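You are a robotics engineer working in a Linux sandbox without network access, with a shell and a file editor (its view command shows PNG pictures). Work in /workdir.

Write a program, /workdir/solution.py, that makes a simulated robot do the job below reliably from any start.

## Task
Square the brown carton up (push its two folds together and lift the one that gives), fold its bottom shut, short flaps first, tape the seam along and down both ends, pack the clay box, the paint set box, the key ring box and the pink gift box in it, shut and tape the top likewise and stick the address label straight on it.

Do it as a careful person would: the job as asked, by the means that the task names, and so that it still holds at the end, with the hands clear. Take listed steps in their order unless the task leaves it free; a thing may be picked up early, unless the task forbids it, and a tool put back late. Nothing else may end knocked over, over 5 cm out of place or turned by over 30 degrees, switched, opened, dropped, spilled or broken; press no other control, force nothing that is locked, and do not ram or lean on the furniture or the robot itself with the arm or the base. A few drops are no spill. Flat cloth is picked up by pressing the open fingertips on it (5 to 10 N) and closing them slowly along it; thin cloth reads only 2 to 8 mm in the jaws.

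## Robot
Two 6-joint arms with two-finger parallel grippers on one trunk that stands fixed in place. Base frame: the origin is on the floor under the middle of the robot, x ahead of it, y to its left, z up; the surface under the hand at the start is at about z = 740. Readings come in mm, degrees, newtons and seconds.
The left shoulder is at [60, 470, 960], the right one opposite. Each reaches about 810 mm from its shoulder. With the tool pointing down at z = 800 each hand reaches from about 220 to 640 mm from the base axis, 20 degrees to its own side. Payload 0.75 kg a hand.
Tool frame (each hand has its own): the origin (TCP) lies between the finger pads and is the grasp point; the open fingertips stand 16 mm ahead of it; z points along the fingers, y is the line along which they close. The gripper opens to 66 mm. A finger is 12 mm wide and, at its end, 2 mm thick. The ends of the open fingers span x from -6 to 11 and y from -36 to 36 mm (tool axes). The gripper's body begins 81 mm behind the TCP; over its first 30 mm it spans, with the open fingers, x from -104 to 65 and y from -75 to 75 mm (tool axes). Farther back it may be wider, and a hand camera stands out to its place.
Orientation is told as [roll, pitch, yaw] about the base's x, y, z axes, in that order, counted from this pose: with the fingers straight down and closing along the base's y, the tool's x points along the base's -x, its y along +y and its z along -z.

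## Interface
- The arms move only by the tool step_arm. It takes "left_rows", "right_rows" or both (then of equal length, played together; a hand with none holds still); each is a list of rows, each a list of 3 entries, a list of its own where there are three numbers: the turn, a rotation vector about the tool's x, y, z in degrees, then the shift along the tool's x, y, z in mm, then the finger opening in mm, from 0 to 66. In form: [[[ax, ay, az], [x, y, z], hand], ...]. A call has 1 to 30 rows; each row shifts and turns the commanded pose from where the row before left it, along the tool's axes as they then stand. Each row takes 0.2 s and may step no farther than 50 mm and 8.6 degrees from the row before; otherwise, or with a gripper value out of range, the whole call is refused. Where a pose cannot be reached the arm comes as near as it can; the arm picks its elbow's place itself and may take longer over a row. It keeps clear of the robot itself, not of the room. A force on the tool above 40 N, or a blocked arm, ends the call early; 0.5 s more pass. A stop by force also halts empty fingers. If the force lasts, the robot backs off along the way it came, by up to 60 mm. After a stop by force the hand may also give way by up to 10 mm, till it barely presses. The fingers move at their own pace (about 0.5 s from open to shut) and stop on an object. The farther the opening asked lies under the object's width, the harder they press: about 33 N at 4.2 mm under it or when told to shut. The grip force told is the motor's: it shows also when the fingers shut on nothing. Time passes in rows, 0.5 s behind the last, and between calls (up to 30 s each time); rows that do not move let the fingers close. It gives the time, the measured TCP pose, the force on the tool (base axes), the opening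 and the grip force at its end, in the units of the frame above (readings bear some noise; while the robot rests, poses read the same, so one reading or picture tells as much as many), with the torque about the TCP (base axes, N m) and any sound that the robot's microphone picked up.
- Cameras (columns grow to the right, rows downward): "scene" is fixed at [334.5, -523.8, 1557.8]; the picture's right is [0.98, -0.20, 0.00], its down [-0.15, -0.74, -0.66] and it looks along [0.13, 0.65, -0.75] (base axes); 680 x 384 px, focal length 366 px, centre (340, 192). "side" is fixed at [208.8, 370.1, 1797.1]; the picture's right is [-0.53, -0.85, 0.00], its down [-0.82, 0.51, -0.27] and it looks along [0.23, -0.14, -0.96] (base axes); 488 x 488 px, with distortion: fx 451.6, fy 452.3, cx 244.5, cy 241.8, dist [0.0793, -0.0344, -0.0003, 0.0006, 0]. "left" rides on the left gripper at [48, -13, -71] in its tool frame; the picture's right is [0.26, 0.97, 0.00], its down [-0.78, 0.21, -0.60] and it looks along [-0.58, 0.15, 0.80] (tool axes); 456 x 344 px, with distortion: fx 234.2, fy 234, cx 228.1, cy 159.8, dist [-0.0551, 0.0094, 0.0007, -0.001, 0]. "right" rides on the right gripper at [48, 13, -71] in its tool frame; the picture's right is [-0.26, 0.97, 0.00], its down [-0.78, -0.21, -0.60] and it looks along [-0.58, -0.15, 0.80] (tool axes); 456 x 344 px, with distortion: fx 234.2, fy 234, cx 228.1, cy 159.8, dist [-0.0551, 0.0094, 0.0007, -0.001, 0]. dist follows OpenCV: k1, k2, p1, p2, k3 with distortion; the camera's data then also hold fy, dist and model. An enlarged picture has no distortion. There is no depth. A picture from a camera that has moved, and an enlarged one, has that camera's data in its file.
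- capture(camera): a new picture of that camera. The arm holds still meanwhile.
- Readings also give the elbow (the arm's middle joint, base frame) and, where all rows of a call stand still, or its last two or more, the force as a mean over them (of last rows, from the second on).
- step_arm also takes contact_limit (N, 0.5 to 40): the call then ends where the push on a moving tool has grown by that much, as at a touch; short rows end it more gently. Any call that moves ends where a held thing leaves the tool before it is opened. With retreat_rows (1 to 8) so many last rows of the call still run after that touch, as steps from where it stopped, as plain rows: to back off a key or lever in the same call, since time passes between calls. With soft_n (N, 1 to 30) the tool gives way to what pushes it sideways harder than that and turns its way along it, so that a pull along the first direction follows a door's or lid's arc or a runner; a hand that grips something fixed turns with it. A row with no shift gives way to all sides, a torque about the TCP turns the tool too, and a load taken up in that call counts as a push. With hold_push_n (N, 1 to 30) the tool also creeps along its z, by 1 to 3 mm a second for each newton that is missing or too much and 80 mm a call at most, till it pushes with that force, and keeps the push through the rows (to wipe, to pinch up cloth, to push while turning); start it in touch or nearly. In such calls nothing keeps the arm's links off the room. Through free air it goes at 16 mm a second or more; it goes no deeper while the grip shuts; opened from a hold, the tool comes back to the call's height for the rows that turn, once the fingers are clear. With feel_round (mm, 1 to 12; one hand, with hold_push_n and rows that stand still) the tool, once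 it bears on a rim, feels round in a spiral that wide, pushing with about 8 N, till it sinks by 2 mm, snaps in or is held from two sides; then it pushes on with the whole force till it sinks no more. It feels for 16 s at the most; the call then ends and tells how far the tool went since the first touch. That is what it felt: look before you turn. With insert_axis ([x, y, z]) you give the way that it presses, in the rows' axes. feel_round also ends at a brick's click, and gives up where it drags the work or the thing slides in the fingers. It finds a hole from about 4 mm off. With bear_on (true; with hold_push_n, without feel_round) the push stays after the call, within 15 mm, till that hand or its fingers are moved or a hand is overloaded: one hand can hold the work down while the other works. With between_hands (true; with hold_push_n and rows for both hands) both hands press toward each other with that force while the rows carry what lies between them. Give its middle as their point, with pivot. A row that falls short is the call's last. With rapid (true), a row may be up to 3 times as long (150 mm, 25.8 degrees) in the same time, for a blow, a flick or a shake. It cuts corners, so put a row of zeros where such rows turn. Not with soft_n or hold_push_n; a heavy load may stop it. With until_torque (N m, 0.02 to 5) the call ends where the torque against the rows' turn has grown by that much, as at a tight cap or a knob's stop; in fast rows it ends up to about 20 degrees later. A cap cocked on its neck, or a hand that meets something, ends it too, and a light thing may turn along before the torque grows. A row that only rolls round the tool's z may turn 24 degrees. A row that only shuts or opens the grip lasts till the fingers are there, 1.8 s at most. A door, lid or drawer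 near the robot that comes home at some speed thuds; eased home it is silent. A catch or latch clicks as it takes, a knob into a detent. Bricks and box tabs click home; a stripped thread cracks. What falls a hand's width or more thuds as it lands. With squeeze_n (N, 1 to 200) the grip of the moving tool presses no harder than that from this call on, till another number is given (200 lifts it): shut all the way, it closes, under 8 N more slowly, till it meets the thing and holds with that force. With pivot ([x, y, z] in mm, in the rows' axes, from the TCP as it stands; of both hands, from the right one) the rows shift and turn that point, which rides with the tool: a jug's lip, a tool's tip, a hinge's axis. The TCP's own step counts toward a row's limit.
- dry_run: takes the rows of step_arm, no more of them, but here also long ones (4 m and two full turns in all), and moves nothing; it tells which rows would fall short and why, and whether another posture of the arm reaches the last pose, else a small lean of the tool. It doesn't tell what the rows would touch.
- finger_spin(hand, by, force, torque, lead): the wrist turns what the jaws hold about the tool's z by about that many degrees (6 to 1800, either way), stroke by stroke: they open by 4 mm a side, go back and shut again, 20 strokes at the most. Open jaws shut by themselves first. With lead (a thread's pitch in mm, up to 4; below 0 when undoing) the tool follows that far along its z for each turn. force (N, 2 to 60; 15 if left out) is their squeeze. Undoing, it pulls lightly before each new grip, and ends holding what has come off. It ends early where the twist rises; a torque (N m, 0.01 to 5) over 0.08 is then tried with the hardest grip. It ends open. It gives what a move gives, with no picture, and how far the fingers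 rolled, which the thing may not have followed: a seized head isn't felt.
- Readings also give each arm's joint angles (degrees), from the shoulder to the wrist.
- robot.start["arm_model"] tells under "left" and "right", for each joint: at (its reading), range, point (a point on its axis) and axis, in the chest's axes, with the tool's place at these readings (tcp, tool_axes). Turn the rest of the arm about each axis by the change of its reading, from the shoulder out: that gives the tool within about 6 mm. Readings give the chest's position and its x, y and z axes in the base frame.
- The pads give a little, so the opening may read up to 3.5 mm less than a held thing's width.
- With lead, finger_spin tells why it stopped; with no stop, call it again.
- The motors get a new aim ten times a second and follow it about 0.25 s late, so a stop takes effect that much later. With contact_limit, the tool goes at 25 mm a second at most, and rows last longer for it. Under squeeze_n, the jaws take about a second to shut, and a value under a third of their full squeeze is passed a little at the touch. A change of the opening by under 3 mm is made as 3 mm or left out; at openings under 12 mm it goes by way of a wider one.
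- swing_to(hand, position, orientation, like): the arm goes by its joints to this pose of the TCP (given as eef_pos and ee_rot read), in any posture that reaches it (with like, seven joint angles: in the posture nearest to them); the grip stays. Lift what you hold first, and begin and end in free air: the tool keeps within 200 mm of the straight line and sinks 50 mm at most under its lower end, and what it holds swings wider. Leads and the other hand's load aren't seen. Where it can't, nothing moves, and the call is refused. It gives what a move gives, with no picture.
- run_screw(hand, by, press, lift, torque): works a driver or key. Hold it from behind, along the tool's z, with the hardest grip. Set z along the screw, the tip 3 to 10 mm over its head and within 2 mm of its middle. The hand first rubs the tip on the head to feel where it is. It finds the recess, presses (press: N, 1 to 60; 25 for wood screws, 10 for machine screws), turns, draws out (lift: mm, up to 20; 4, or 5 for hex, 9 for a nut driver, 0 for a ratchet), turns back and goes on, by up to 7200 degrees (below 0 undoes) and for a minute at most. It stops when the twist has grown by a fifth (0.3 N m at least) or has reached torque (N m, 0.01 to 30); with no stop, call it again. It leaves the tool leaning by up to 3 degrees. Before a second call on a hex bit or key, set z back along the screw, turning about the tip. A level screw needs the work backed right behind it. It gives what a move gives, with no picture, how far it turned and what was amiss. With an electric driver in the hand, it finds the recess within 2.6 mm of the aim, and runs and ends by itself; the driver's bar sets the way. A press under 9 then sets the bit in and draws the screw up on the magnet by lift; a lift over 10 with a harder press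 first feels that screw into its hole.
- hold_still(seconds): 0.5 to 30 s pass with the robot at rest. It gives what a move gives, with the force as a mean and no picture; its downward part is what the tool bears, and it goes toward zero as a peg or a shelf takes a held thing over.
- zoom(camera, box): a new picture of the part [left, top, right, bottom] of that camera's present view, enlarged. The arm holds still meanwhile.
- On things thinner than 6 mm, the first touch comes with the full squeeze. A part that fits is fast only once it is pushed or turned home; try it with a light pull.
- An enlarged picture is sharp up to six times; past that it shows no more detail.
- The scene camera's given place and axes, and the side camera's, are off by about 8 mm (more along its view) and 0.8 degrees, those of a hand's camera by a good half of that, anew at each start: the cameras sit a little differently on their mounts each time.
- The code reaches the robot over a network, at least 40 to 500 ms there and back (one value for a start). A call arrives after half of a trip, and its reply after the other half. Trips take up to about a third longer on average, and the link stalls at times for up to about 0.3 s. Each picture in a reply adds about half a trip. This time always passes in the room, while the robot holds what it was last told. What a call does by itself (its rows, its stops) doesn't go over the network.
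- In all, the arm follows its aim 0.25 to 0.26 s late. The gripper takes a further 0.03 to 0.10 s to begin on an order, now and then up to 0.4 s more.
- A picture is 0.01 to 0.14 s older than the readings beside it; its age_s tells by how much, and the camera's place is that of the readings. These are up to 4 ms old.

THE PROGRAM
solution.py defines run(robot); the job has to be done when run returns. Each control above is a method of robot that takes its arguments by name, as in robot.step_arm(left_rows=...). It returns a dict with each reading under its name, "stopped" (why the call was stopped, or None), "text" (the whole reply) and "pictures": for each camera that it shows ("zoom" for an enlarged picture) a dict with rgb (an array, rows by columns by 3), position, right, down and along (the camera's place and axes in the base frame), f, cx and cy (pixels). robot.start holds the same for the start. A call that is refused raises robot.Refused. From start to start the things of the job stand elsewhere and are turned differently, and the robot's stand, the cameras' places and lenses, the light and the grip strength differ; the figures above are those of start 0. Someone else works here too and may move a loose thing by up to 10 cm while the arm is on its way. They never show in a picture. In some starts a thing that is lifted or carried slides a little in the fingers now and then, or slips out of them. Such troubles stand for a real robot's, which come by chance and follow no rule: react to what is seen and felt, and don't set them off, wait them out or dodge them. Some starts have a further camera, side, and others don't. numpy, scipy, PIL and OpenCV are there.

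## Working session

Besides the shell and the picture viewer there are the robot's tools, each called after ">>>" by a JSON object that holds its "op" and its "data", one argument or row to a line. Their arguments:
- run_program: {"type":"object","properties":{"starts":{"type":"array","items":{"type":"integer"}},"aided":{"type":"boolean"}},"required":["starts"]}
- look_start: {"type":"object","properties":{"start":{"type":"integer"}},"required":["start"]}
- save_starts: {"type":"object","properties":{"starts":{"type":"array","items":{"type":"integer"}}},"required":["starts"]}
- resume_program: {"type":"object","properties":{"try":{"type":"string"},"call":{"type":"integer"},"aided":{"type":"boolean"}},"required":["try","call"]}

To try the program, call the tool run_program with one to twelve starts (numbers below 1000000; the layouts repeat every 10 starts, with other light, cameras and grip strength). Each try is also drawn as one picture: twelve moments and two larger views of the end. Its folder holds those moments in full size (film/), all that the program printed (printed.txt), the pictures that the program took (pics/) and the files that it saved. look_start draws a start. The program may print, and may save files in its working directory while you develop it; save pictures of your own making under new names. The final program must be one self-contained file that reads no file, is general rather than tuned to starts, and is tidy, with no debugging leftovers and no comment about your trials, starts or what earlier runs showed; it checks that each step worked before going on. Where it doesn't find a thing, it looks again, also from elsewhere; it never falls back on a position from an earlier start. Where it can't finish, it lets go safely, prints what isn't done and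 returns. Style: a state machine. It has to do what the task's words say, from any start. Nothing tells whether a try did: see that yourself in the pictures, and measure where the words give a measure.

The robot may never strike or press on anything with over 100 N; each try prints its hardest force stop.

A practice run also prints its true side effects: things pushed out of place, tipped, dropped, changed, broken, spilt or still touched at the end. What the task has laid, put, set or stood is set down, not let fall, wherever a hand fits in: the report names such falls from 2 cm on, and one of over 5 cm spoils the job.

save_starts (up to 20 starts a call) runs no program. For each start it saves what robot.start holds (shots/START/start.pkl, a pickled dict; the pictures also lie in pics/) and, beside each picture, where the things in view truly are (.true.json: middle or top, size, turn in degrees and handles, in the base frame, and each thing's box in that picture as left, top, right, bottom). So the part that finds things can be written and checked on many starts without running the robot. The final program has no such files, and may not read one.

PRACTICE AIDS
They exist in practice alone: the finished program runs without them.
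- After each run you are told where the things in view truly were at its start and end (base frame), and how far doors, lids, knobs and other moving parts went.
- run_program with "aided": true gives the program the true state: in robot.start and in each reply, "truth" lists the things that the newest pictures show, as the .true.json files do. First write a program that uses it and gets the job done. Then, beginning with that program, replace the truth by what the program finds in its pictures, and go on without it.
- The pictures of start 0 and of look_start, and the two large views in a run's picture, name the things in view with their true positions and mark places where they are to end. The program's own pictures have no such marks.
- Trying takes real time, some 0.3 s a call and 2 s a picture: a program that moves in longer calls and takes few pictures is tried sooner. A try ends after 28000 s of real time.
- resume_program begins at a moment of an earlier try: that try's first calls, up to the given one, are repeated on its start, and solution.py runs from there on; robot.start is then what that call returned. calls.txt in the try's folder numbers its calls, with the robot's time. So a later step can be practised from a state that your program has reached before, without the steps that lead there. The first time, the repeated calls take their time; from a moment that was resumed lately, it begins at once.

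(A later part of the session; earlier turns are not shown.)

```bash
cd /workdir/dev; ls -la src; cat mk.sh; cat sub.py; wc -l src/*.py; cat src/z_run.py
```

```text
total 116
drwxr-xr-x 2 agent agent  4096 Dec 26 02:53 .
drwxr-xr-x 3 agent agent  4096 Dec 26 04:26 ..
-rw-r--r-- 1 agent agent  5616 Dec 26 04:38 a_geo.py
-rw-r--r-- 1 agent agent  9214 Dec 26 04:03 b_arm.py
-rw-r--r-- 1 agent agent  5601 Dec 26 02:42 c_plan.py
-rw-r--r-- 1 agent agent 16888 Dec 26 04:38 d_see.py
-rw-r--r-- 1 agent agent  8538 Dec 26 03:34 e_rig.py
-rw-r--r-- 1 agent agent  7718 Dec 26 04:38 f_hands.py
-rw-r--r-- 1 agent agent 34707 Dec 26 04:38 g_job.py
-rw-r--r-- 1 agent agent   104 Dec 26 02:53 z_run.py
#!/bin/bash
cd /workdir/dev; cat src/*.py "$@" > ../solution.py
import os
os.chdir('/workdir/dev/src')
def sub(f,a,b,n=1):
    f={'a':'a_geo.py','b':'b_arm.py','c':'c_plan.py','d':'d_see.py','e':'e_rig.py','f':'f_hands.py','g':'g_job.py','z':'z_run.py'}.get(f,f)
    s=open(f).read(); assert a in s,(f,a); assert n==0 or s.count(a)==1,('many',s.count(a),a); open(f,'w').write(s.replace(a,b))
def between(f,a,b,new):
    f={'a':'a_geo.py','b':'b_arm.py','c':'c_plan.py','d':'d_see.py','e':'e_rig.py','f':'f_hands.py','g':'g_job.py','z':'z_run.py'}.get(f,f)
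    s=open(f).read(); i=s.index(a); j=s.index(b,i+1) if b else len(s); open(f,'w').write(s[:i]+new+s[j:])
  176 src/a_geo.py
  207 src/b_arm.py
  110 src/c_plan.py
  372 src/d_see.py
  165 src/e_rig.py
  155 src/f_hands.py
  675 src/g_job.py
    5 src/z_run.py
 1865 total
def run(robot):
    job = Job(robot)
    state = job.calibrate
    while state:
        state = state()
```

```bash
cd /workdir/dev; cat src/g_job.py
```

```text
# ----------------------------------------------------------------------------------------------------- the job

CARTON = 'carton'
BOXES = (CLAY, PAINT, KEYS, GIFT)
SLOTS = {CLAY: (34, 7, 8), PAINT: (-33, 7, -8), GIFT: (34, 43, 0), KEYS: (-33, 39, 0)}  # aside, floor, the hand's tilt
WALL_PUSH = 6.3
SIGHTS = ((120, 40, 90), (180, 40, 120), (200, 40, -120), (60, 55, 30), (100, 40, -90), (140, 40, -60),
          (140, 40, -30), (80, 40, 90), (80, 40, 120))  # bearing, slope and spin of the left camera in calibrating


def check(condition, complaint):
    if not condition:
        raise Trouble(complaint)


class Job(Rig):
    """Each state does one step, checks it and returns the next state."""

    def __init__(self, robot):
        super().__init__(robot)
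        self.carton = None
        self.place = {}  # of the things: x, y, heading, height
        self.tries = 0  # how often the present step has failed
        self.aside = 0  # how far from the middle of the folds the hands take the flat carton
        self.table_error = np.zeros(2)  # how much too high each hand takes the table to be
        self.front = None  # the table reaches at least this near to the robot
        self.home = None  # where the tape gun belongs
        self.grasp = None  # of the tape gun, while it is held
        self.snug = None  # the jaws' opening while the gun hangs straight
        self.resumption = None  # the state to go on with after a mishap
        self.unpacked = list(BOXES)
        self.undone = ['square the carton up', 'shut and tape its bottom', 'pack the boxes', 'shut and tape its top',
                       'stick the label on']

    # ---- knowing where things are

    def expect(self, carton):
        self.carton = carton
        self.obstacles[CARTON] = carton.block

    def note(self, name, x):
        self.place[name] = x
        self.obstacles[name] = room_taken(name, x)

    def find(self, name, side, near, reach, views=(), distance=330):
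        """Find a thing in the views given; look again from other sides until it is plain to see."""
        views = list(views)
        for bearing, slope in ((180, 85), (200, 55), (140, 60), (250, 65), (100, 70), (None, None)):
            if views:
                result = locate(views, name, near, reach)
                if result.share > .6 and result.count > 45 and result.doubt[:2].max() < 2:
                    return self.note(name, result.x)
                if result.share > .4:
                    near = result.x
            if slope:
                views += self.look(side, vec(*near[:2], KINDS[name].height), bearing * -MIRROR[side], slope, distance)
        raise Trouble(f'the {name} is not to be seen')

    def see_carton(self, *others, sides=SIDES):
        """Measure the carton, which is as expected or like one of the others, though perhaps shifted."""
        stance = self.carton.stance
        middle = self.carton.block.centre + Z * self.carton.block.half[2] / 2
        spread = (15, 15, 8, 10, .1, .1, .1, .1) if stance == LYING else (15, 15, 8, 8, 20, 20, 20, 20)

        def model(x):
            return Carton(stance, *x).shape

        views = []
        for bearing, slope in ((125, 62), (170, 50), (85, 50)):
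            for side in sides:
                views += self.look(side, middle, bearing * -MIRROR[side], slope, 390)
            views += self.close_ups(middle, 520)
            starts = [carton.numbers + np.eye(8)[2] * turn for carton in (self.carton, *others) for turn in (0, -8, 8, -18, 18)]
            result = fit(views, model, search(views, model, starts, kraft, 130, 9), spread, kraft, (16, 12, 8, 5, 3, 3))
            if result.share > .5 and result.doubt[:2].max() < 2:
                self.expect(Carton(stance, *result.x))
                return self.carton
        raise Trouble('the carton is not to be seen')

    # ---- getting ready

    def calibrate(self):
        self.obstacles = {'things': Block((500, 0, TABLE + 40), (500, 1300, 90))}
        self.park(*SIDES)
        views = [self.picture(name) for name in self.fixed]
        ahead = (SHOULDER[LEFT] + SHOULDER[RIGHT]) / 2 + vec(370, 100, 0)
        x = search(views, lying_carton, [vec(*ahead[:2], a, 2) for a in range(60, 121, 6)], kraft, 160, 13)
        x = fit(views, lying_carton, x, (30, 30, 8, .01), kraft, (20, 12, 8, 6)).x
        middle = Carton(LYING, *x).block.centre
        views = self.close_ups(middle, 520)
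        for side in SIDES:
            m = -MIRROR[side]
            for bearing, slope, spin in SIGHTS:
                try:
                    self.go(side, self.viewpoint(side, middle + Y * 15 * m, bearing * m, slope, spin * m, 400))
                except Unreachable:
                    continue
                views.append(self.picture(side))
            self.park(side)
        result = self.fit_errors(views, x)
        check(result.share > .75, 'the pictures of the flat carton do not agree')
        self.expect(Carton(LYING, *result.x[:3], 2))
        return self.survey

    def survey(self):
        for side, names, y in ((LEFT, BOXES + (BOARD,), 420), (RIGHT, (LABEL, GUN), -340)):
            middle = vec(self.carton.centre[0] + 20, y, TABLE + 30)
            views = []
            for along, bearing in ((-70, 180), (70, 180), (0, 230)):
                views += self.look(side, middle + Y * along, bearing * -MIRROR[side], 85 - abs(bearing - 180) / 2, 370)
            for name in names:
                self.find(name, side, middle - X * 60 * (name == GUN), 190, views)
            self.park(side)
        del self.obstacles['things']
        self.front = max(self.place[GUN][0] - 101, self.carton.centre[0] - 130)
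        self.home = self.place[GUN]
        return self.slide

    # ---- squaring up

    def elbow_room(self, pairs):
        blocks = [block for name, block in self.obstacles.items() if name not in (CARTON, GUN)]
        return min(clearance(pose, blocks) for pair in pairs for pose in pair)

    def opened_place(self, aside):
        """Where the carton is to lie once it is open."""
        places = [Carton(LYING, max(395, self.front + 90), self.place[LABEL][1] + dy, 90, 2) for dy in range(270, 229, -8)]
        return max(places, key=lambda place: min(14, self.elbow_room(chisels(place, a, aside) for a in (60, 100))))

    def room_to_open(self, flat, goal, aside):
        """How far the card and both hands stay from all else if the carton is squared up from this place."""
        rim = flat.block.centre + lattice(-flat.block.half, flat.block.half, 25) @ flat.block.R.T
        return min([self.elbow_room(opening_path(flat, goal, aside, (2, 20, 35)) + [chisels(flat, 2, aside, 7)])]
                   + [block.distance(rim).min() + 4 for block in self.blocks(but=(CARTON, GUN))[1:]])

    def slide(self):
        """Drag the flat carton to where both hands have room at its folds."""
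        flat = self.see_carton(*[self.carton.folded(skew=skew) for skew in (2, 25, 50, 75)])
        if flat.skew > 65:
            return self.stand_up
        opened = {aside: self.opened_place(aside) for aside in (0, -15, -30)}

        def room(place, aside):
            return self.room_to_open(place, opened[aside], aside)

        self.aside = max(opened, key=lambda aside: min(room(flat, aside), 10) + aside / 30)
        if room(flat, self.aside) > 5 or flat.skew > 7:
            return self.square
        places = [(Carton(LYING, x, flat.centre[1] + dy, turn, 2), aside) for aside in (0, -30) for turn in (82, 90, 98)
                  for x in np.arange(max(345, self.front + 30), flat.centre[0] + 15, 12) for dy in range(-36, 37, 9)]
        goal, aside = max(places, key=lambda place: min(room(*place), 16)
                          - norm((place[0].numbers - flat.numbers)[:3] * (1, 1, 2)) / 60)
        if room(goal, aside) < room(flat, self.aside) + 3:
            return self.square
        for side, pose in zip(SIDES, pressers(flat, 0, 45)):
            self.go(side, pose)
        self.move_both(pressers(flat, 0, 8), pressers(flat, 10), step=8)
        self.move_both(pressers(flat.toward(goal, .1), 10, 0, flat), pressers(goal, 10, 0, flat), step=5, turn=1)
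        self.move_both(pressers(goal, 0, 3), pressers(goal, 0, 60), step=12)
        self.expect(goal)
        return self.slide

    def chisel_edges(self):
        return np.array([self.arm[side].point(edge) for side, edge in zip(SIDES, CHISEL_EDGES)])

    def part_walls(self):
        """Start the flat carton opening. Its walls part only if the fingertips bear at the height of the hinges."""
        flat, aside = self.carton, self.aside

        def span():
            return norm(np.subtract(*self.chisel_edges()))

        def let_go(complaint):
            self.move_both(chisels(flat, 2, aside, 2, lifts, 0), chisels(flat, 2, aside, 7, lifts + 60, 0), step=8)
            raise Trouble(complaint)

        self.move_both(chisels(flat, 2, aside, 7, (8, 2), 0), step=12)
        self.move_both(chisels(flat, 2, aside, 7, (-4, -12), 0), step=2.5)
        self.table_error = self.chisel_edges()[:, 2] - TABLE - (1.9, .5)
        lifts = self.table_error + (0, (-.4, -1.6, .8)[self.tries % 3])
        self.move_both(chisels(flat, 2, aside, 7, lifts + (2, 3), 0), chisels(flat, 2, aside, 6, lifts, 0), step=3)
        self.settle(*SIDES, within=1)
        self.move_both(chisels(flat, 2, aside, -2.5, lifts, 0), chisels(flat, 2, aside, -2.5, lifts, .3), step=2)
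        if span() < LENGTH + WIDTH - 7:
            let_go('a fingertip has missed its fold')
        self.move_both(chisels(flat, 2, aside, 0, lifts))
        closed = span()
        self.move_both(*[chisels(flat, angle, aside, 0, lifts) for angle in (2.5, 3, 3.5, *range(4, 22))])
        if closed < LENGTH + WIDTH - 12 or not 3 < closed - span() < 16:
            self.move_both(*[chisels(flat, angle, aside, 0, lifts, .3 + angle / 60) for angle in range(20, 1, -2)])
            let_go('the walls did not part')

    def square(self):
        """Push the folds together, lift the one that gives, and bend the walls past square so that they stay open."""
        flat, goal, aside = self.carton, self.opened_place(self.aside), self.aside
        first = flat.skew if flat.skew > 7 else 2
        for side, pose in zip(SIDES, chisels(flat, first, aside, 7, (60, 60), 0)):
            self.go(side, pose)
        if first == 2:
            self.part_walls()
        else:
            self.move_both(chisels(flat, first, aside, 7, self.table_error, 0), step=8)
            self.settle(*SIDES)
            self.move_both(chisels(flat, first, aside, -2, self.table_error, .3), step=2)
        lifts = self.table_error + (1, 0)
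        self.move_both(*opening_path(flat, goal, aside, np.arange(max(first, 20) + 2, 102, 2.5), lifts))
        self.shift(LEFT, goal.t * 12 + Z * 12, goal.t * 30 + Z * 60, goal.t * 70 + Z * 70, step=12)
        self.move(RIGHT, *[chisels(goal, angle, aside)[1] for angle in (*range(104, 133, 4), *range(128, 99, -4))])
        self.move(RIGHT, *[chisels(goal, angle, aside, 2, (0, -3), 0)[1] for angle in range(96, 71, -3)], step=4)
        self.shift(RIGHT, Z * 50 - goal.t * 40)
        self.expect(goal.folded(skew=74))
        return self.slide

    def stand_up(self):
        """Pinch the top wall by its bottom flap and tip the tube on end, bottom up."""
        lying = self.carton
        goal = Carton(UPTURNED, max(385, self.front + 60), 32, 108, 74)
        start = lying.point(70 - WIDTH * cos(lying.skew), -47, TABLE + CARD + WIDTH * sin(lying.skew) + CARD / 2)
        end = goal.point(70 - WIDTH / 2 * cos(goal.skew), WIDTH / 2 * sin(goal.skew) + CARD / 2, goal.short_hinge - 1)

        def hand(point, pitch, jaw, carton=lying):
            return placed(point, axes_zx(carton.w * cos(pitch) - Z * sin(pitch), carton.t), jaw)

        self.park(RIGHT)
        self.go(LEFT, hand(start - lying.w * 110 + Z * 60, 18, 44))
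        self.move(LEFT, *[hand(start - lying.w * back, pitch, 44) for back, pitch in ((95, 18), (22, 15), (0, 7))], step=12)
        self.grip(LEFT, 0)
        check(1 < self.left.opening < 8, 'the wall is not between the fingers')
        path = []
        for share in np.linspace(0, 1, 18):
            pitch = 7 + 83 * share
            point = (start + (end - start) * share) * (1, 1, 0) + Z * (TABLE + 14 + 172 * sin(pitch) + 150 * cos(pitch))
            path.append(hand(point, pitch, 0, lying.toward(goal, share)))
        self.move(LEFT, *path, step=12, turn=4)
        self.move(LEFT, hand(end, 90, 0, goal), step=4)
        self.grip(LEFT, 24)
        self.move(LEFT, hand(end + Z * 40, 90, 24, goal),
                  placed(end + Z * 100 + goal.t * 20, axes_zx(leaning(goal.t, 20), goal.t)), step=10)
        self.expect(goal)
        self.undone.pop(0)
        return self.true_up

    def true_up(self):
        """Twist the skewed tube past square, so that it springs back to nearly square."""
        carton = self.see_carton(self.carton.folded(skew=84))
        if carton.skew > 81:
            return self.crease
        for side, pose in zip(SIDES, end_holders(carton, carton.skew, 36)):
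            self.go(side, raised(side, pose, 105))
        self.move_both([pose.shifted(Z * 60) for pose in end_holders(carton, carton.skew, 36)],
                       end_holders(carton, carton.skew, 36), *[end_holders(carton, carton.skew, 0)] * 3, step=12)
        check(all(1 < arm.opening < 8 for arm in self.arm.values()), 'an end wall is not between the fingers')
        self.move_both(end_holders(carton, 120, 0), end_holders(carton, 90, 0), turn=3)
        out = [pose.shifted(Z * 60) for pose in end_holders(carton, 90, 36)]
        self.move_both(*[end_holders(carton, 90, 36)] * 3, out, [raised(*hand, 45) for hand in zip(SIDES, out)], step=12)
        self.expect(carton.folded(skew=84))
        return self.true_up

    # ---- folding an end shut

    def taping_place(self):
        label = self.place[LABEL]
        return Carton(self.carton.stance, max(420, self.front + 95), label[1] + 218, 141, *self.carton.numbers[3:])

    def crease(self):
        """Fold both short flaps right against their walls, so that they stay flat, and carry the carton to the tape."""
        carton, goal = self.carton, self.taping_place()
        for side, pose in zip(SIDES, straddlers(carton, -52, -55)):
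            self.go(side, raised(side, pose, 50))
        way = ((-48, -55), (-38, -55), (-10, -48), (6, -30), (9, 0), (9, 32))
        self.move_both(*[straddlers(carton, inside, depth) for inside, depth in way], step=9)
        self.move_both(*[straddlers(carton, 4, 32, 0)] * 4)
        check(all(4.5 < arm.opening < 14 for arm in self.arm.values()), 'a short flap is not folded against its wall')
        self.move_both(*[straddlers(carton.toward(goal, k), 4, 32 - 4 * (k < 1), 0) for k in np.linspace(0, 1, 9)],
                       step=9, turn=3)
        out = straddlers(goal, 9, -10)
        self.move_both(*[straddlers(goal, 9, 32)] * 3, out, [raised(*hand, 80, 20) for hand in zip(SIDES, out)], step=12)
< truncated lines 278-368 >
...rst_end

    def carry_gun(self, *stop):
        q = self.right.solve(taping(self.carton, self.grasp, *stop), GATES[-1])
        self.play({RIGHT: joint_path(self.right, [self.right.posture, q], 0, 30, 5)})

    def press_wall(self, end, heights, leans):
        """Roll the tape on to an end wall. The gun gives way in the jaws meanwhile, which their opening tells."""
        inward, s, sag, rips = -self.carton.t * end, 124, 0, 0

        def press(s, height, lean, push, step=3):
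            self.roll((s * end, height + sag, lean * end, inward * push), step=step, turn=2)
            self.hold_gun(self.grasp._replace(give=-end * 4.2 * max(0, self.right.opening - self.snug)))

        stops = np.linspace((heights[0], leans[0]), (heights[1], leans[1]), 9)
        press(143, *stops[0], 0, step=8)
        sag -= self.roller_height() - heights[0]
        press(128, *stops[0], 2)
        for height, lean in (stops[0], stops[0], *stops):
            press(s, height, lean, WALL_PUSH)
            rips += self.heard('rip')
            s -= 2 * (WALL_PUSH - self.right.pressing(inward))
            sag -= .25 * (self.roller_height() - height)
        press(s, *stops[-1], 1)
        press(138, *stops[-1], 0)
        self.hold_gun(self.grasp._replace(give=0))
        check(rips, 'no tape came off on an end wall')

    def tape_first_end(self):
        self.carry_gun(-160, 40, -20)
        self.snug = self.right.opening
        self.see_grasp([self.see_seam()], (6, 8, 4, .1))
        self.press_wall(-1, (-47, -12), (54, 62))
        self.roll((-140, 14, -50, ZERO, -6), (-135, 32, -25, ZERO, -10), (-110, 34, 0, ZERO, -10))
        return self.tape_seam

    def tape_seam(self):
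        self.see_grasp([self.see_seam()], (5, .1, .1, .1))
        carton = self.carton
        self.roll((-97, 22, 0), (-97, 9, 0, -Z * 8), step=3)
        height = self.roller_height()
        self.roll((-97, height, 0, -Z * 12), (-14, height, 0, -Z * 12), step=5)
        self.shift(LEFT, ZERO, Z * 40, Z * 20 + carton.w * 170)
        self.roll((0, height, 0, -Z * 12), (110, height, 27, -Z * 12), step=5)
        self.roll(*[(105, height, 48 - 2 * push, -Z * push) for push in np.arange(9.5, 4, -.7)])
        self.go(LEFT, top_holder(carton, 35).shifted(carton.w * 40))
        self.move(LEFT, top_holder(carton, 8))
        self.move(LEFT, top_holder(carton, 2, 24), step=5)
        self.roll((104, 30, 45), (140, 30, 60))
        return self.tape_last_end

    def tape_last_end(self):
        self.press_wall(1, (-11, -48), (69, 62))
        self.roll((144, 0, 54), (190, 45, 42, ZERO, -5), step=8)
        self.shift(LEFT, ZERO, Z * 50)
        self.park(LEFT)
        self.roll((150, 50, 10, ZERO, -8), step=20, turn=4)
        return self.return_gun

    def return_gun(self):
        arm, home = self.right, self.home
        path = propping(home, self.gun_yaw(home), self.grasp, 2)[::-1]
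        self.play({RIGHT: joint_path(arm, [arm.posture, GATES[-1]], 0, 30, 5)})
        self.swing(RIGHT, GATES[1])
        above = arm.solve(path[0].shifted(Z * 60), GUN_UP)
        self.play({RIGHT: joint_path(arm, [arm.posture, GUN_UP, above], 0, 30, 5)})
        self.move(RIGHT, path[0], step=10)
        arm.load, arm.held, arm.spot = (.4, NIP), EMPTY, TIP
        self.move(RIGHT, *path[1:], step=12)
        arm.load, self.grasp = NO_LOAD, None
        self.note(GUN, home)
        self.grip(RIGHT, 50)
        self.shift(RIGHT, Z * 80)
        return self.inspect_tape

    def tape_gaps(self):
        """The number of spots along the seam and down the ends that are no warmer in colour than the card beside them."""
        carton = self.see_carton(self.carton.folded(100, 45, 100, 45))
        views = self.close_ups(carton.point(0, 0, carton.top), 400)
        for side, end in zip(SIDES, (1, -1)):
            views += self.look(side, carton.point(85 * end, 0, carton.top - 10), heading(carton.t * end - carton.w * .6), 45, 270)
        spots = [(carton.point(s, 0, carton.top), Z) for s in np.linspace(-100, 100, 12)]
        spots += [(carton.point(113.5 * end, 0, carton.top - down), carton.t * end) for end in (1, -1) for down in (14, 29, 43)]
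        gaps = 0
        for spot, out in spots:
            across = spot + np.outer((-12, -7, 7, 12, -48, -40, 40, 48), carton.w)
            warm = [view.sample(warmth, view.project(across)) for view in views if unit(view.pose.p - spot) @ out > .25]
            excess = [w[:4].mean() - np.median(w[4:]) for w in warm if np.isfinite(w).all()]
            gaps += bool(excess) and max(excess) < .05
        return gaps

    def inspect_tape(self):
        self.find(GUN, RIGHT, self.home, 130)
        check(not self.tape_gaps(), 'the tape has gaps')
        self.undone.pop(0)
        return self.flip if self.carton.stance == UPTURNED else self.fetch_label

    # ---- packing

    def flip(self):
        """Turn the carton over between the hands, in the air."""
        carton = self.see_carton()
        place = Carton(UPTURNED, max(392, self.front + 55), 32, carton.heading)
        low = TABLE + 77

        def hands(at, z, turn, pitch, off=0, push=8):
            return flippers(at, z, turn, pitch, off, push)

        for side, pose, bent in zip(SIDES, hands(carton, 870, 0, 25, 45, 0), (1, -1)):
            self.go(side, pose, bent)
        self.move_both(hands(carton, 846, 0, 28, 25, 0), hands(carton, 842, 0, 28, 3, 0), step=6)
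        self.move_both(hands(carton, 842, 0, 28, 0, 4), hands(carton, 842, 0, 28), step=2)
        self.move_both(hands(carton, 870, 0, 20), hands(place, 938, 0, 0), step=10, turn=3)
        self.move_both(*[hands(place, 938, turn, 0) for turn in (45, 90, 135, 180)], turn=5)
        self.move_both(hands(place, 890, 180, 15), hands(place, low + 13, 180, 27), step=10, turn=3)
        self.move_both(hands(place, low, 180, 27), step=3)
        self.move_both(hands(place, low, 180, 27, 2, 0), hands(place, low + 13, 180, 27, 30, 0), step=5)
        self.move_both(hands(place, low + 80, 180, 20, 60, 0))
        self.expect(Carton(UPRIGHT, *place.numbers[:3]))
        return self.spread

    def spread(self):
        """Bend the long flaps outward, to make room for the hand."""
        carton = self.see_carton(self.carton.folded(0, -55, 0, -55))
        if max(carton.flaps[1], carton.flaps[3]) < -40:
            return self.take_box
        for side, pose in zip(SIDES, spreaders(carton, 9, 105)):
            self.go(side, pose)
        self.move_both(spreaders(carton, 16, 60), step=12)
        self.move_both(*[spreaders(carton, angle, 52, np.clip(1 - angle / 4, 0, 7)) for angle in range(5, -121, -5)])
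        self.move_both(*[spreaders(carton, angle) for angle in range(-110, -30, 10)])
        self.move_both([arm.aim.shifted(Z * 60) for arm in self.arm.values()])
        self.expect(carton.folded(0, -55, 0, -55))
        return self.spread

    def box_grip(self, name):
        """The pose from which to take a box across its width, with the most room for the fingers."""
        (x, y, yaw, _), (length, width, height) = self.place[name], SIZES[name]
        on_board = self.obstacles[BOARD].distance(vec(x, y, TABLE + 4)) < 0
        top = vec(x, y, TABLE + 9 * on_board + height + 1)
        others = [self.obstacles[other] for other in self.obstacles if other not in (name, BOARD)]
        homeward = unit((SHOULDER[LEFT] + Y * 100 - top) * (1, 1, 0))
        ways = [rot(Z, yaw + turn) @ X for turn in range(0, 360, 90 if length == width else 180)]
        poses = [Pose(top, axes_zx(leaning(way, 12), way), min(66, width + 16)) for way in ways]
        poses = [pose for pose in poses if self.left.postures(pose.shifted(Z * 60), 1, 6)]
        check(poses, f'the {name} is out of reach')
        return max(poses, key=lambda pose: min(clearance(pose, others), 3) + pose.R[:, 0] @ homeward)

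    def take_box(self):
        if not self.unpacked:
            self.undone.pop(0)
            return self.true_up
        name = self.unpacked[0]
        self.park(RIGHT)
        self.find(name, LEFT, self.place[name], 130)
        pick = self.box_grip(name)
        self.go(LEFT, pick.shifted(Z * 70).having(jaw=66))
        self.move(LEFT, pick.shifted(Z * 34), step=10)
        kind, found = KINDS[name], self.place[name]
        now = fit([self.picture(LEFT)], kind.at, found, (4, 4, 2, 1), kind.colour, (9, 5, 3, 3), step=3)
        if now.share < .4 or norm((now.x - found)[:2]) > 7:
            self.shift(LEFT, Z * 70)
            return self.take_box
        self.move(LEFT, pick.shifted((now.x - found)[:3] * (1, 1, 0)), step=6)
        self.settle(LEFT)
        self.grip(LEFT, 0)
        check(abs(self.left.opening - SIZES[name][1] + 1) < 5, f'the {name} is not between the fingers')
        self.left.held = np.array([(x, 0, 18, 34) for x in (-30, 0, 30)], float)
        del self.obstacles[name]
        self.shift(LEFT, Z * 60, step=10)
        return self.put_box

    def put_box(self):
        """The two long boxes go on the carton's floor, the two small ones on those; all keep clear of the short flaps."""
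        name, carton = self.unpacked[0], self.carton
        (_, width, height), (aside, floor, tilt) = SIZES[name], SLOTS[name]
        put = Pose(carton.point(0, aside - .3 * tilt, TABLE + floor + height + 5 + .4 * abs(tilt)),
                   rot(carton.t, -tilt) @ axes_zx(leaning(carton.t, 12), carton.t), 0)
        self.go(LEFT, put.shifted(Z * (985 - put.p[2])))
        self.move(LEFT, put.shifted(Z * 32))
        try:
            self.move(LEFT, put, step=5)
        except Stopped:
            check(self.left.pose.p[2] < put.p[2] + 26, f'the {name} does not go down')
        self.unpacked.pop(0)
        self.left.held = EMPTY
        self.grip(LEFT, width + 8)
        self.shift(LEFT, Z * 30 - carton.w * tilt / 2, Z * (930 - put.p[2]), step=12)
        self.see_carton(sides=(LEFT,))
        return self.take_box

    # ---- the label

    def fetch_label(self):
        carton = self.see_carton()
        self.find(LABEL, RIGHT, self.place[LABEL], 130)
        x, y, yaw, _ = self.place[LABEL]
        way = rot(Z, yaw) @ X
        pinch = label_holder(vec(x, y, KINDS[LABEL].height + 4) - way * 57, yaw, 30, 26)
        self.go(RIGHT, pinch.shifted(Z * 40 - way * 45), -1)
        self.move(RIGHT, pinch.shifted(Z * 10 - way * 30), step=10)
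        self.settle(RIGHT)
        self.move(RIGHT, pinch, step=5)
        self.settle(RIGHT)
        self.grip(RIGHT, 0)
        self.shift(RIGHT, Z * 12 - way * 5, Z * 23 - way * 7, step=4)
        self.shift(RIGHT, Z * 25 - way * 18, Z * 50, step=6)
        return self.lay_label

    def lay_label(self):
        carton = self.carton

        def hand(s, height, jaw=0):
            return label_holder(carton.point(s, -28, carton.top + height), carton.heading - 179, 24, jaw)

        self.move(RIGHT, hand(36, 110))
        self.move(RIGHT, hand(36, 85), hand(36, 70), step=6)
        self.settle(RIGHT)
        self.picture(RIGHT)
        self.close_ups(carton.point(0, -28, carton.top + 30), 300)
        self.look(LEFT, carton.point(0, -28, carton.top + 30), 70, 60, 330)
        self.move(RIGHT, hand(38, 58), hand(44, 42), hand(50, 28), hand(53, 14), step=4)
        self.move(RIGHT, *[hand(54, 14, 14)] * 2, hand(54, 15, 14))
        out = -unit(self.right.aim.R[:, 2] * (1, 1, 0))
        self.shift(RIGHT, out * 22 + Z * 6, out * 15 + Z * 20, step=4)
        self.shift(RIGHT, out * 20 + Z * 60)
        self.park(RIGHT)
        return self.smooth_label

    def smooth_label(self):
        carton = self.see_carton()
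        self.park(LEFT)
        R = axes_zx(-Z, carton.t)
        for jaw in (50, 0):
            def hand(s, height, push=0):
                return placed(carton.point(s, -28, carton.top + height), R, jaw, -Z * push)

            self.go(RIGHT, hand(-45, 40))
            self.move(RIGHT, hand(-45, 6), hand(-45, 2, 8), hand(52, 2, 8), hand(52, 6), hand(52, 40), step=7)
        self.park(RIGHT)
        self.undone.pop(0)
        return None

    # ---- after a mishap

    def withdraw(self, side):
        """Open a hand that carries nothing, and draw it back until it has room."""
        arm = self.arm[side]
        self.grip(side, min(66, arm.opening + 20))
        for way in [Z * 10] + [Z * 8 - arm.aim.R[:, 2] * 30] * 4 + [Z * 30] * 4:
            if self.space(side, arm.jaw).room(arm.posture) > 15:
                return
            if arm.postures(arm.aim.shifted(way), np.sign(arm.posture[4])):
                self.shift(side, way, step=8)

    def recover(self):
        """Get the hands clear, and go back to a state that begins with a look."""
        for side, name in ((RIGHT, GUN), (LEFT, self.unpacked and self.unpacked[0])):
            arm = self.arm[side]
            if len(arm.held) and arm.opening < 15:
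                self.note(name, vec(*arm.pose.p[:2], *self.place[name][2:]))
                arm.load, arm.held, arm.spot, self.grasp = NO_LOAD, EMPTY, TIP, None
        if len(self.left.held):
            self.shift(LEFT, Z * max(0, 985 - self.left.aim.p[2]), step=10)
            return self.put_box
        if self.grasp:
            if self.right.posture[4] < 0:
                s = (self.right.point(self.right.spot) - self.carton.centre) @ self.carton.t
                self.shift(RIGHT, self.carton.t * np.sign(s) * 15 * (abs(s) > 110), Z * max(0, 45 - self.roller_height()))
            self.withdraw(LEFT)
            self.park(LEFT)
            return self.return_gun
        for side in SIDES:
            self.withdraw(side)
        self.park(*SIDES)
        return self.resumption

    def let_go(self):
        """Set down what is still held, and leave the hands clear."""
        for side, arm in self.arm.items():
            with suppress(Trouble):
                if len(arm.held):
                    self.shift(side, Z * (TABLE + 20 - arm.aim.p[2]), step=5, contact_limit=12)
            with suppress(Trouble):
                self.withdraw(side)

    def run(self):
        back_to = {self.square: self.slide, self.stand_up: self.slide, self.crease: self.true_up, self.put_box: self.take_box}
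        for state in (self.fetch_gun, self.tape_first_end, self.tape_seam, self.tape_last_end, self.return_gun,
                      self.inspect_tape):
            back_to[state] = self.shut
        state, visits, failures = self.calibrate, Counter(), Counter()
        while state:
            step = state, len(self.undone), len(self.unpacked)
            visits[step] += 1
            self.tries = failures[step]
            if self.tries > 4 or visits[step] > 14:
                self.let_go()
                return print('Not done: ' + '; '.join(self.undone))
            try:
                state = state()
            except Trouble as trouble:
                print(f'{state.__name__}: {trouble}')
                failures[step] += 1
                if state != self.recover:
                    self.resumption = back_to.get(state, state)
                state = self.recover
```

```bash
cd /workdir/dev; sed -n 276,372p src/g_job.py
```

```text
        out = straddlers(goal, 9, -10)
        self.move_both(*[straddlers(goal, 9, 32)] * 3, out, [raised(*hand, 80, 20) for hand in zip(SIDES, out)], step=12)
        self.expect(goal.folded(100, carton.flaps[1], 100, carton.flaps[3]))
        return self.shut

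    def shut(self):
        """Fold both long flaps down, and hand them over to the left hand alone."""
        carton = self.see_carton()
        first = min(carton.flaps[1], carton.flaps[3])
        ready = folders(carton, first - 17, 88) if first < -25 else folders(carton, first, 62, 24)
        for side, pose in zip(SIDES, ready):
            self.go(side, raised(side, pose, 50, 12))
        self.move_both(ready, step=12)
        self.move_both(folders(carton, first, 65 if first < -25 else 50, 4), step=6)
        self.move_both(*[folders(carton, angle, np.interp(angle, (-55, -24), (65, 50)), -2, min(9, 2 + (angle - first) / 3.5))
                         for angle in np.append(np.arange(first + 4, 90, 4), 92)])
        check(max(arm.point(TIP)[2] for arm in self.arm.values()) < carton.top + 9, 'the long flaps do not go down')
        self.move(LEFT, *[folders(carton, angle)[0] for angle in range(85, 10, -10)])
        self.shift(LEFT, carton.w * 20 + Z * 35)
        self.expect(carton.folded(100, 40, 100, 90))
        carton = self.see_carton(sides=(LEFT,))
        self.go(LEFT, seam_holder(carton, 32, 88))
        self.move(LEFT, seam_holder(carton, 32, 43), seam_holder(carton, 10, 24, 5), seam_holder(carton, 0, 6, 9),
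                  seam_holder(carton, 0, 2, 24), step=6)
        self.shift(RIGHT, ZERO, Z * 40 - carton.w * 60)
        self.expect(carton.folded(100, 90, 100, 90))
        check(self.left.point(TIP)[2] < carton.top + 8, 'the long flaps are not held shut')
        return self.fetch_gun

    # ---- taping

    def hold_gun(self, grasp):
        self.grasp, arm = grasp, self.right
        arm.spot, arm.load = grasp.point(ROLLER), (GUN_MASS, grasp.point(GUN_CENTRE))
        arm.held = np.column_stack([grasp.point(GUN_BALLS[:, :3]), GUN_BALLS[:, 3]])

    def roll(self, *stops, step=6, turn=2.5):
        self.move(RIGHT, *[taping(self.carton, self.grasp, *stop) for stop in stops], step=step, turn=turn)
        check(16 < self.right.opening < 32, 'the tape gun has left the hand')

    def roller_height(self):
        return self.right.point(self.right.spot)[2] - self.carton.top

    def see_grasp(self, views, spread):
        """Measure how the gun sits in the hand."""
        hand = self.right.pose

        def model(x):
            gun = Grasp(*x).gun
            return posed(HANDLE_AND_TAPE, hand.p + hand.R @ gun.p, hand.R @ gun.R)

        result = fit(views, model, self.grasp._replace(give=0), spread, amber, (45, 28, 16, 9, 5, 3, 3), step=4)
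        check(result.share > .35, 'the tape gun is not to be seen in the hand')
        self.hold_gun(Grasp(*result.x[:3]))

    def see_seam(self):
        """Find the dark line between the flaps in a picture of the left hand, which looks along it."""
        view, carton = self.picture(LEFT), self.carton
        s, w = np.arange(-100, 21, 6.), np.arange(-30, 30.1, .5)
        light = view.sample(brightness, view.project(carton.point(s[:, None, None], w[:, None], carton.top)))
        light = np.nan_to_num(light, nan=255) / np.median(np.nan_to_num(light, nan=255), 1)[:, None]
        dark = light.min(1) < .75
        if dark.sum() > 10:
            line, misses = np.polyfit(s[dark], w[light.argmin(1)][dark], 1, full=True)[:2]
            if misses < dark.sum():
                self.expect(Carton(carton.stance, *carton.point(0, line[1], 0)[:2],
                                   carton.heading - heading((1, line[0])), *carton.numbers[3:]))
        return view

    def gun_yaw(self, place):
        """The heading nearest to the gun's with which the wrist can take it."""
        for yaw in np.arange(place[2], place[2] - 25, -1):
            if self.right.postures(propping(place, yaw, PICK, 0)[0], 1, 4):
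                return yaw
        raise Unreachable('the hand cannot turn to the tape gun')

    def fetch_gun(self):
        self.find(GUN, RIGHT, self.place[GUN], 130)
        place = self.place[GUN]
        path = propping(place, self.gun_yaw(place), PICK, 1)
        self.go(RIGHT, path[0].shifted(Z * 70).having(jaw=50))
        self.move(RIGHT, path[0].having(jaw=50), step=8)
        self.settle(RIGHT)
        self.grip(RIGHT, 0)
        check(18 < self.right.opening < 25, 'the handle is not between the fingers')
        del self.obstacles[GUN]
        self.right.load = (.4, NIP)
        self.move(RIGHT, *path[1:], step=12)
        self.hold_gun(Grasp())
        self.shift(RIGHT, Z * 60, step=12)
        self.play({RIGHT: joint_path(self.right, [self.right.posture, GUN_UP, GATES[1]], 0, 30, 5)})
        self.swing(RIGHT, GATES[-1])
        return self.tape_first_end

    def carry_gun(self, *stop):
        q = self.right.solve(taping(self.carton, self.grasp, *stop), GATES[-1])
        self.play({RIGHT: joint_path(self.right, [self.right.posture, q], 0, 30, 5)})
```

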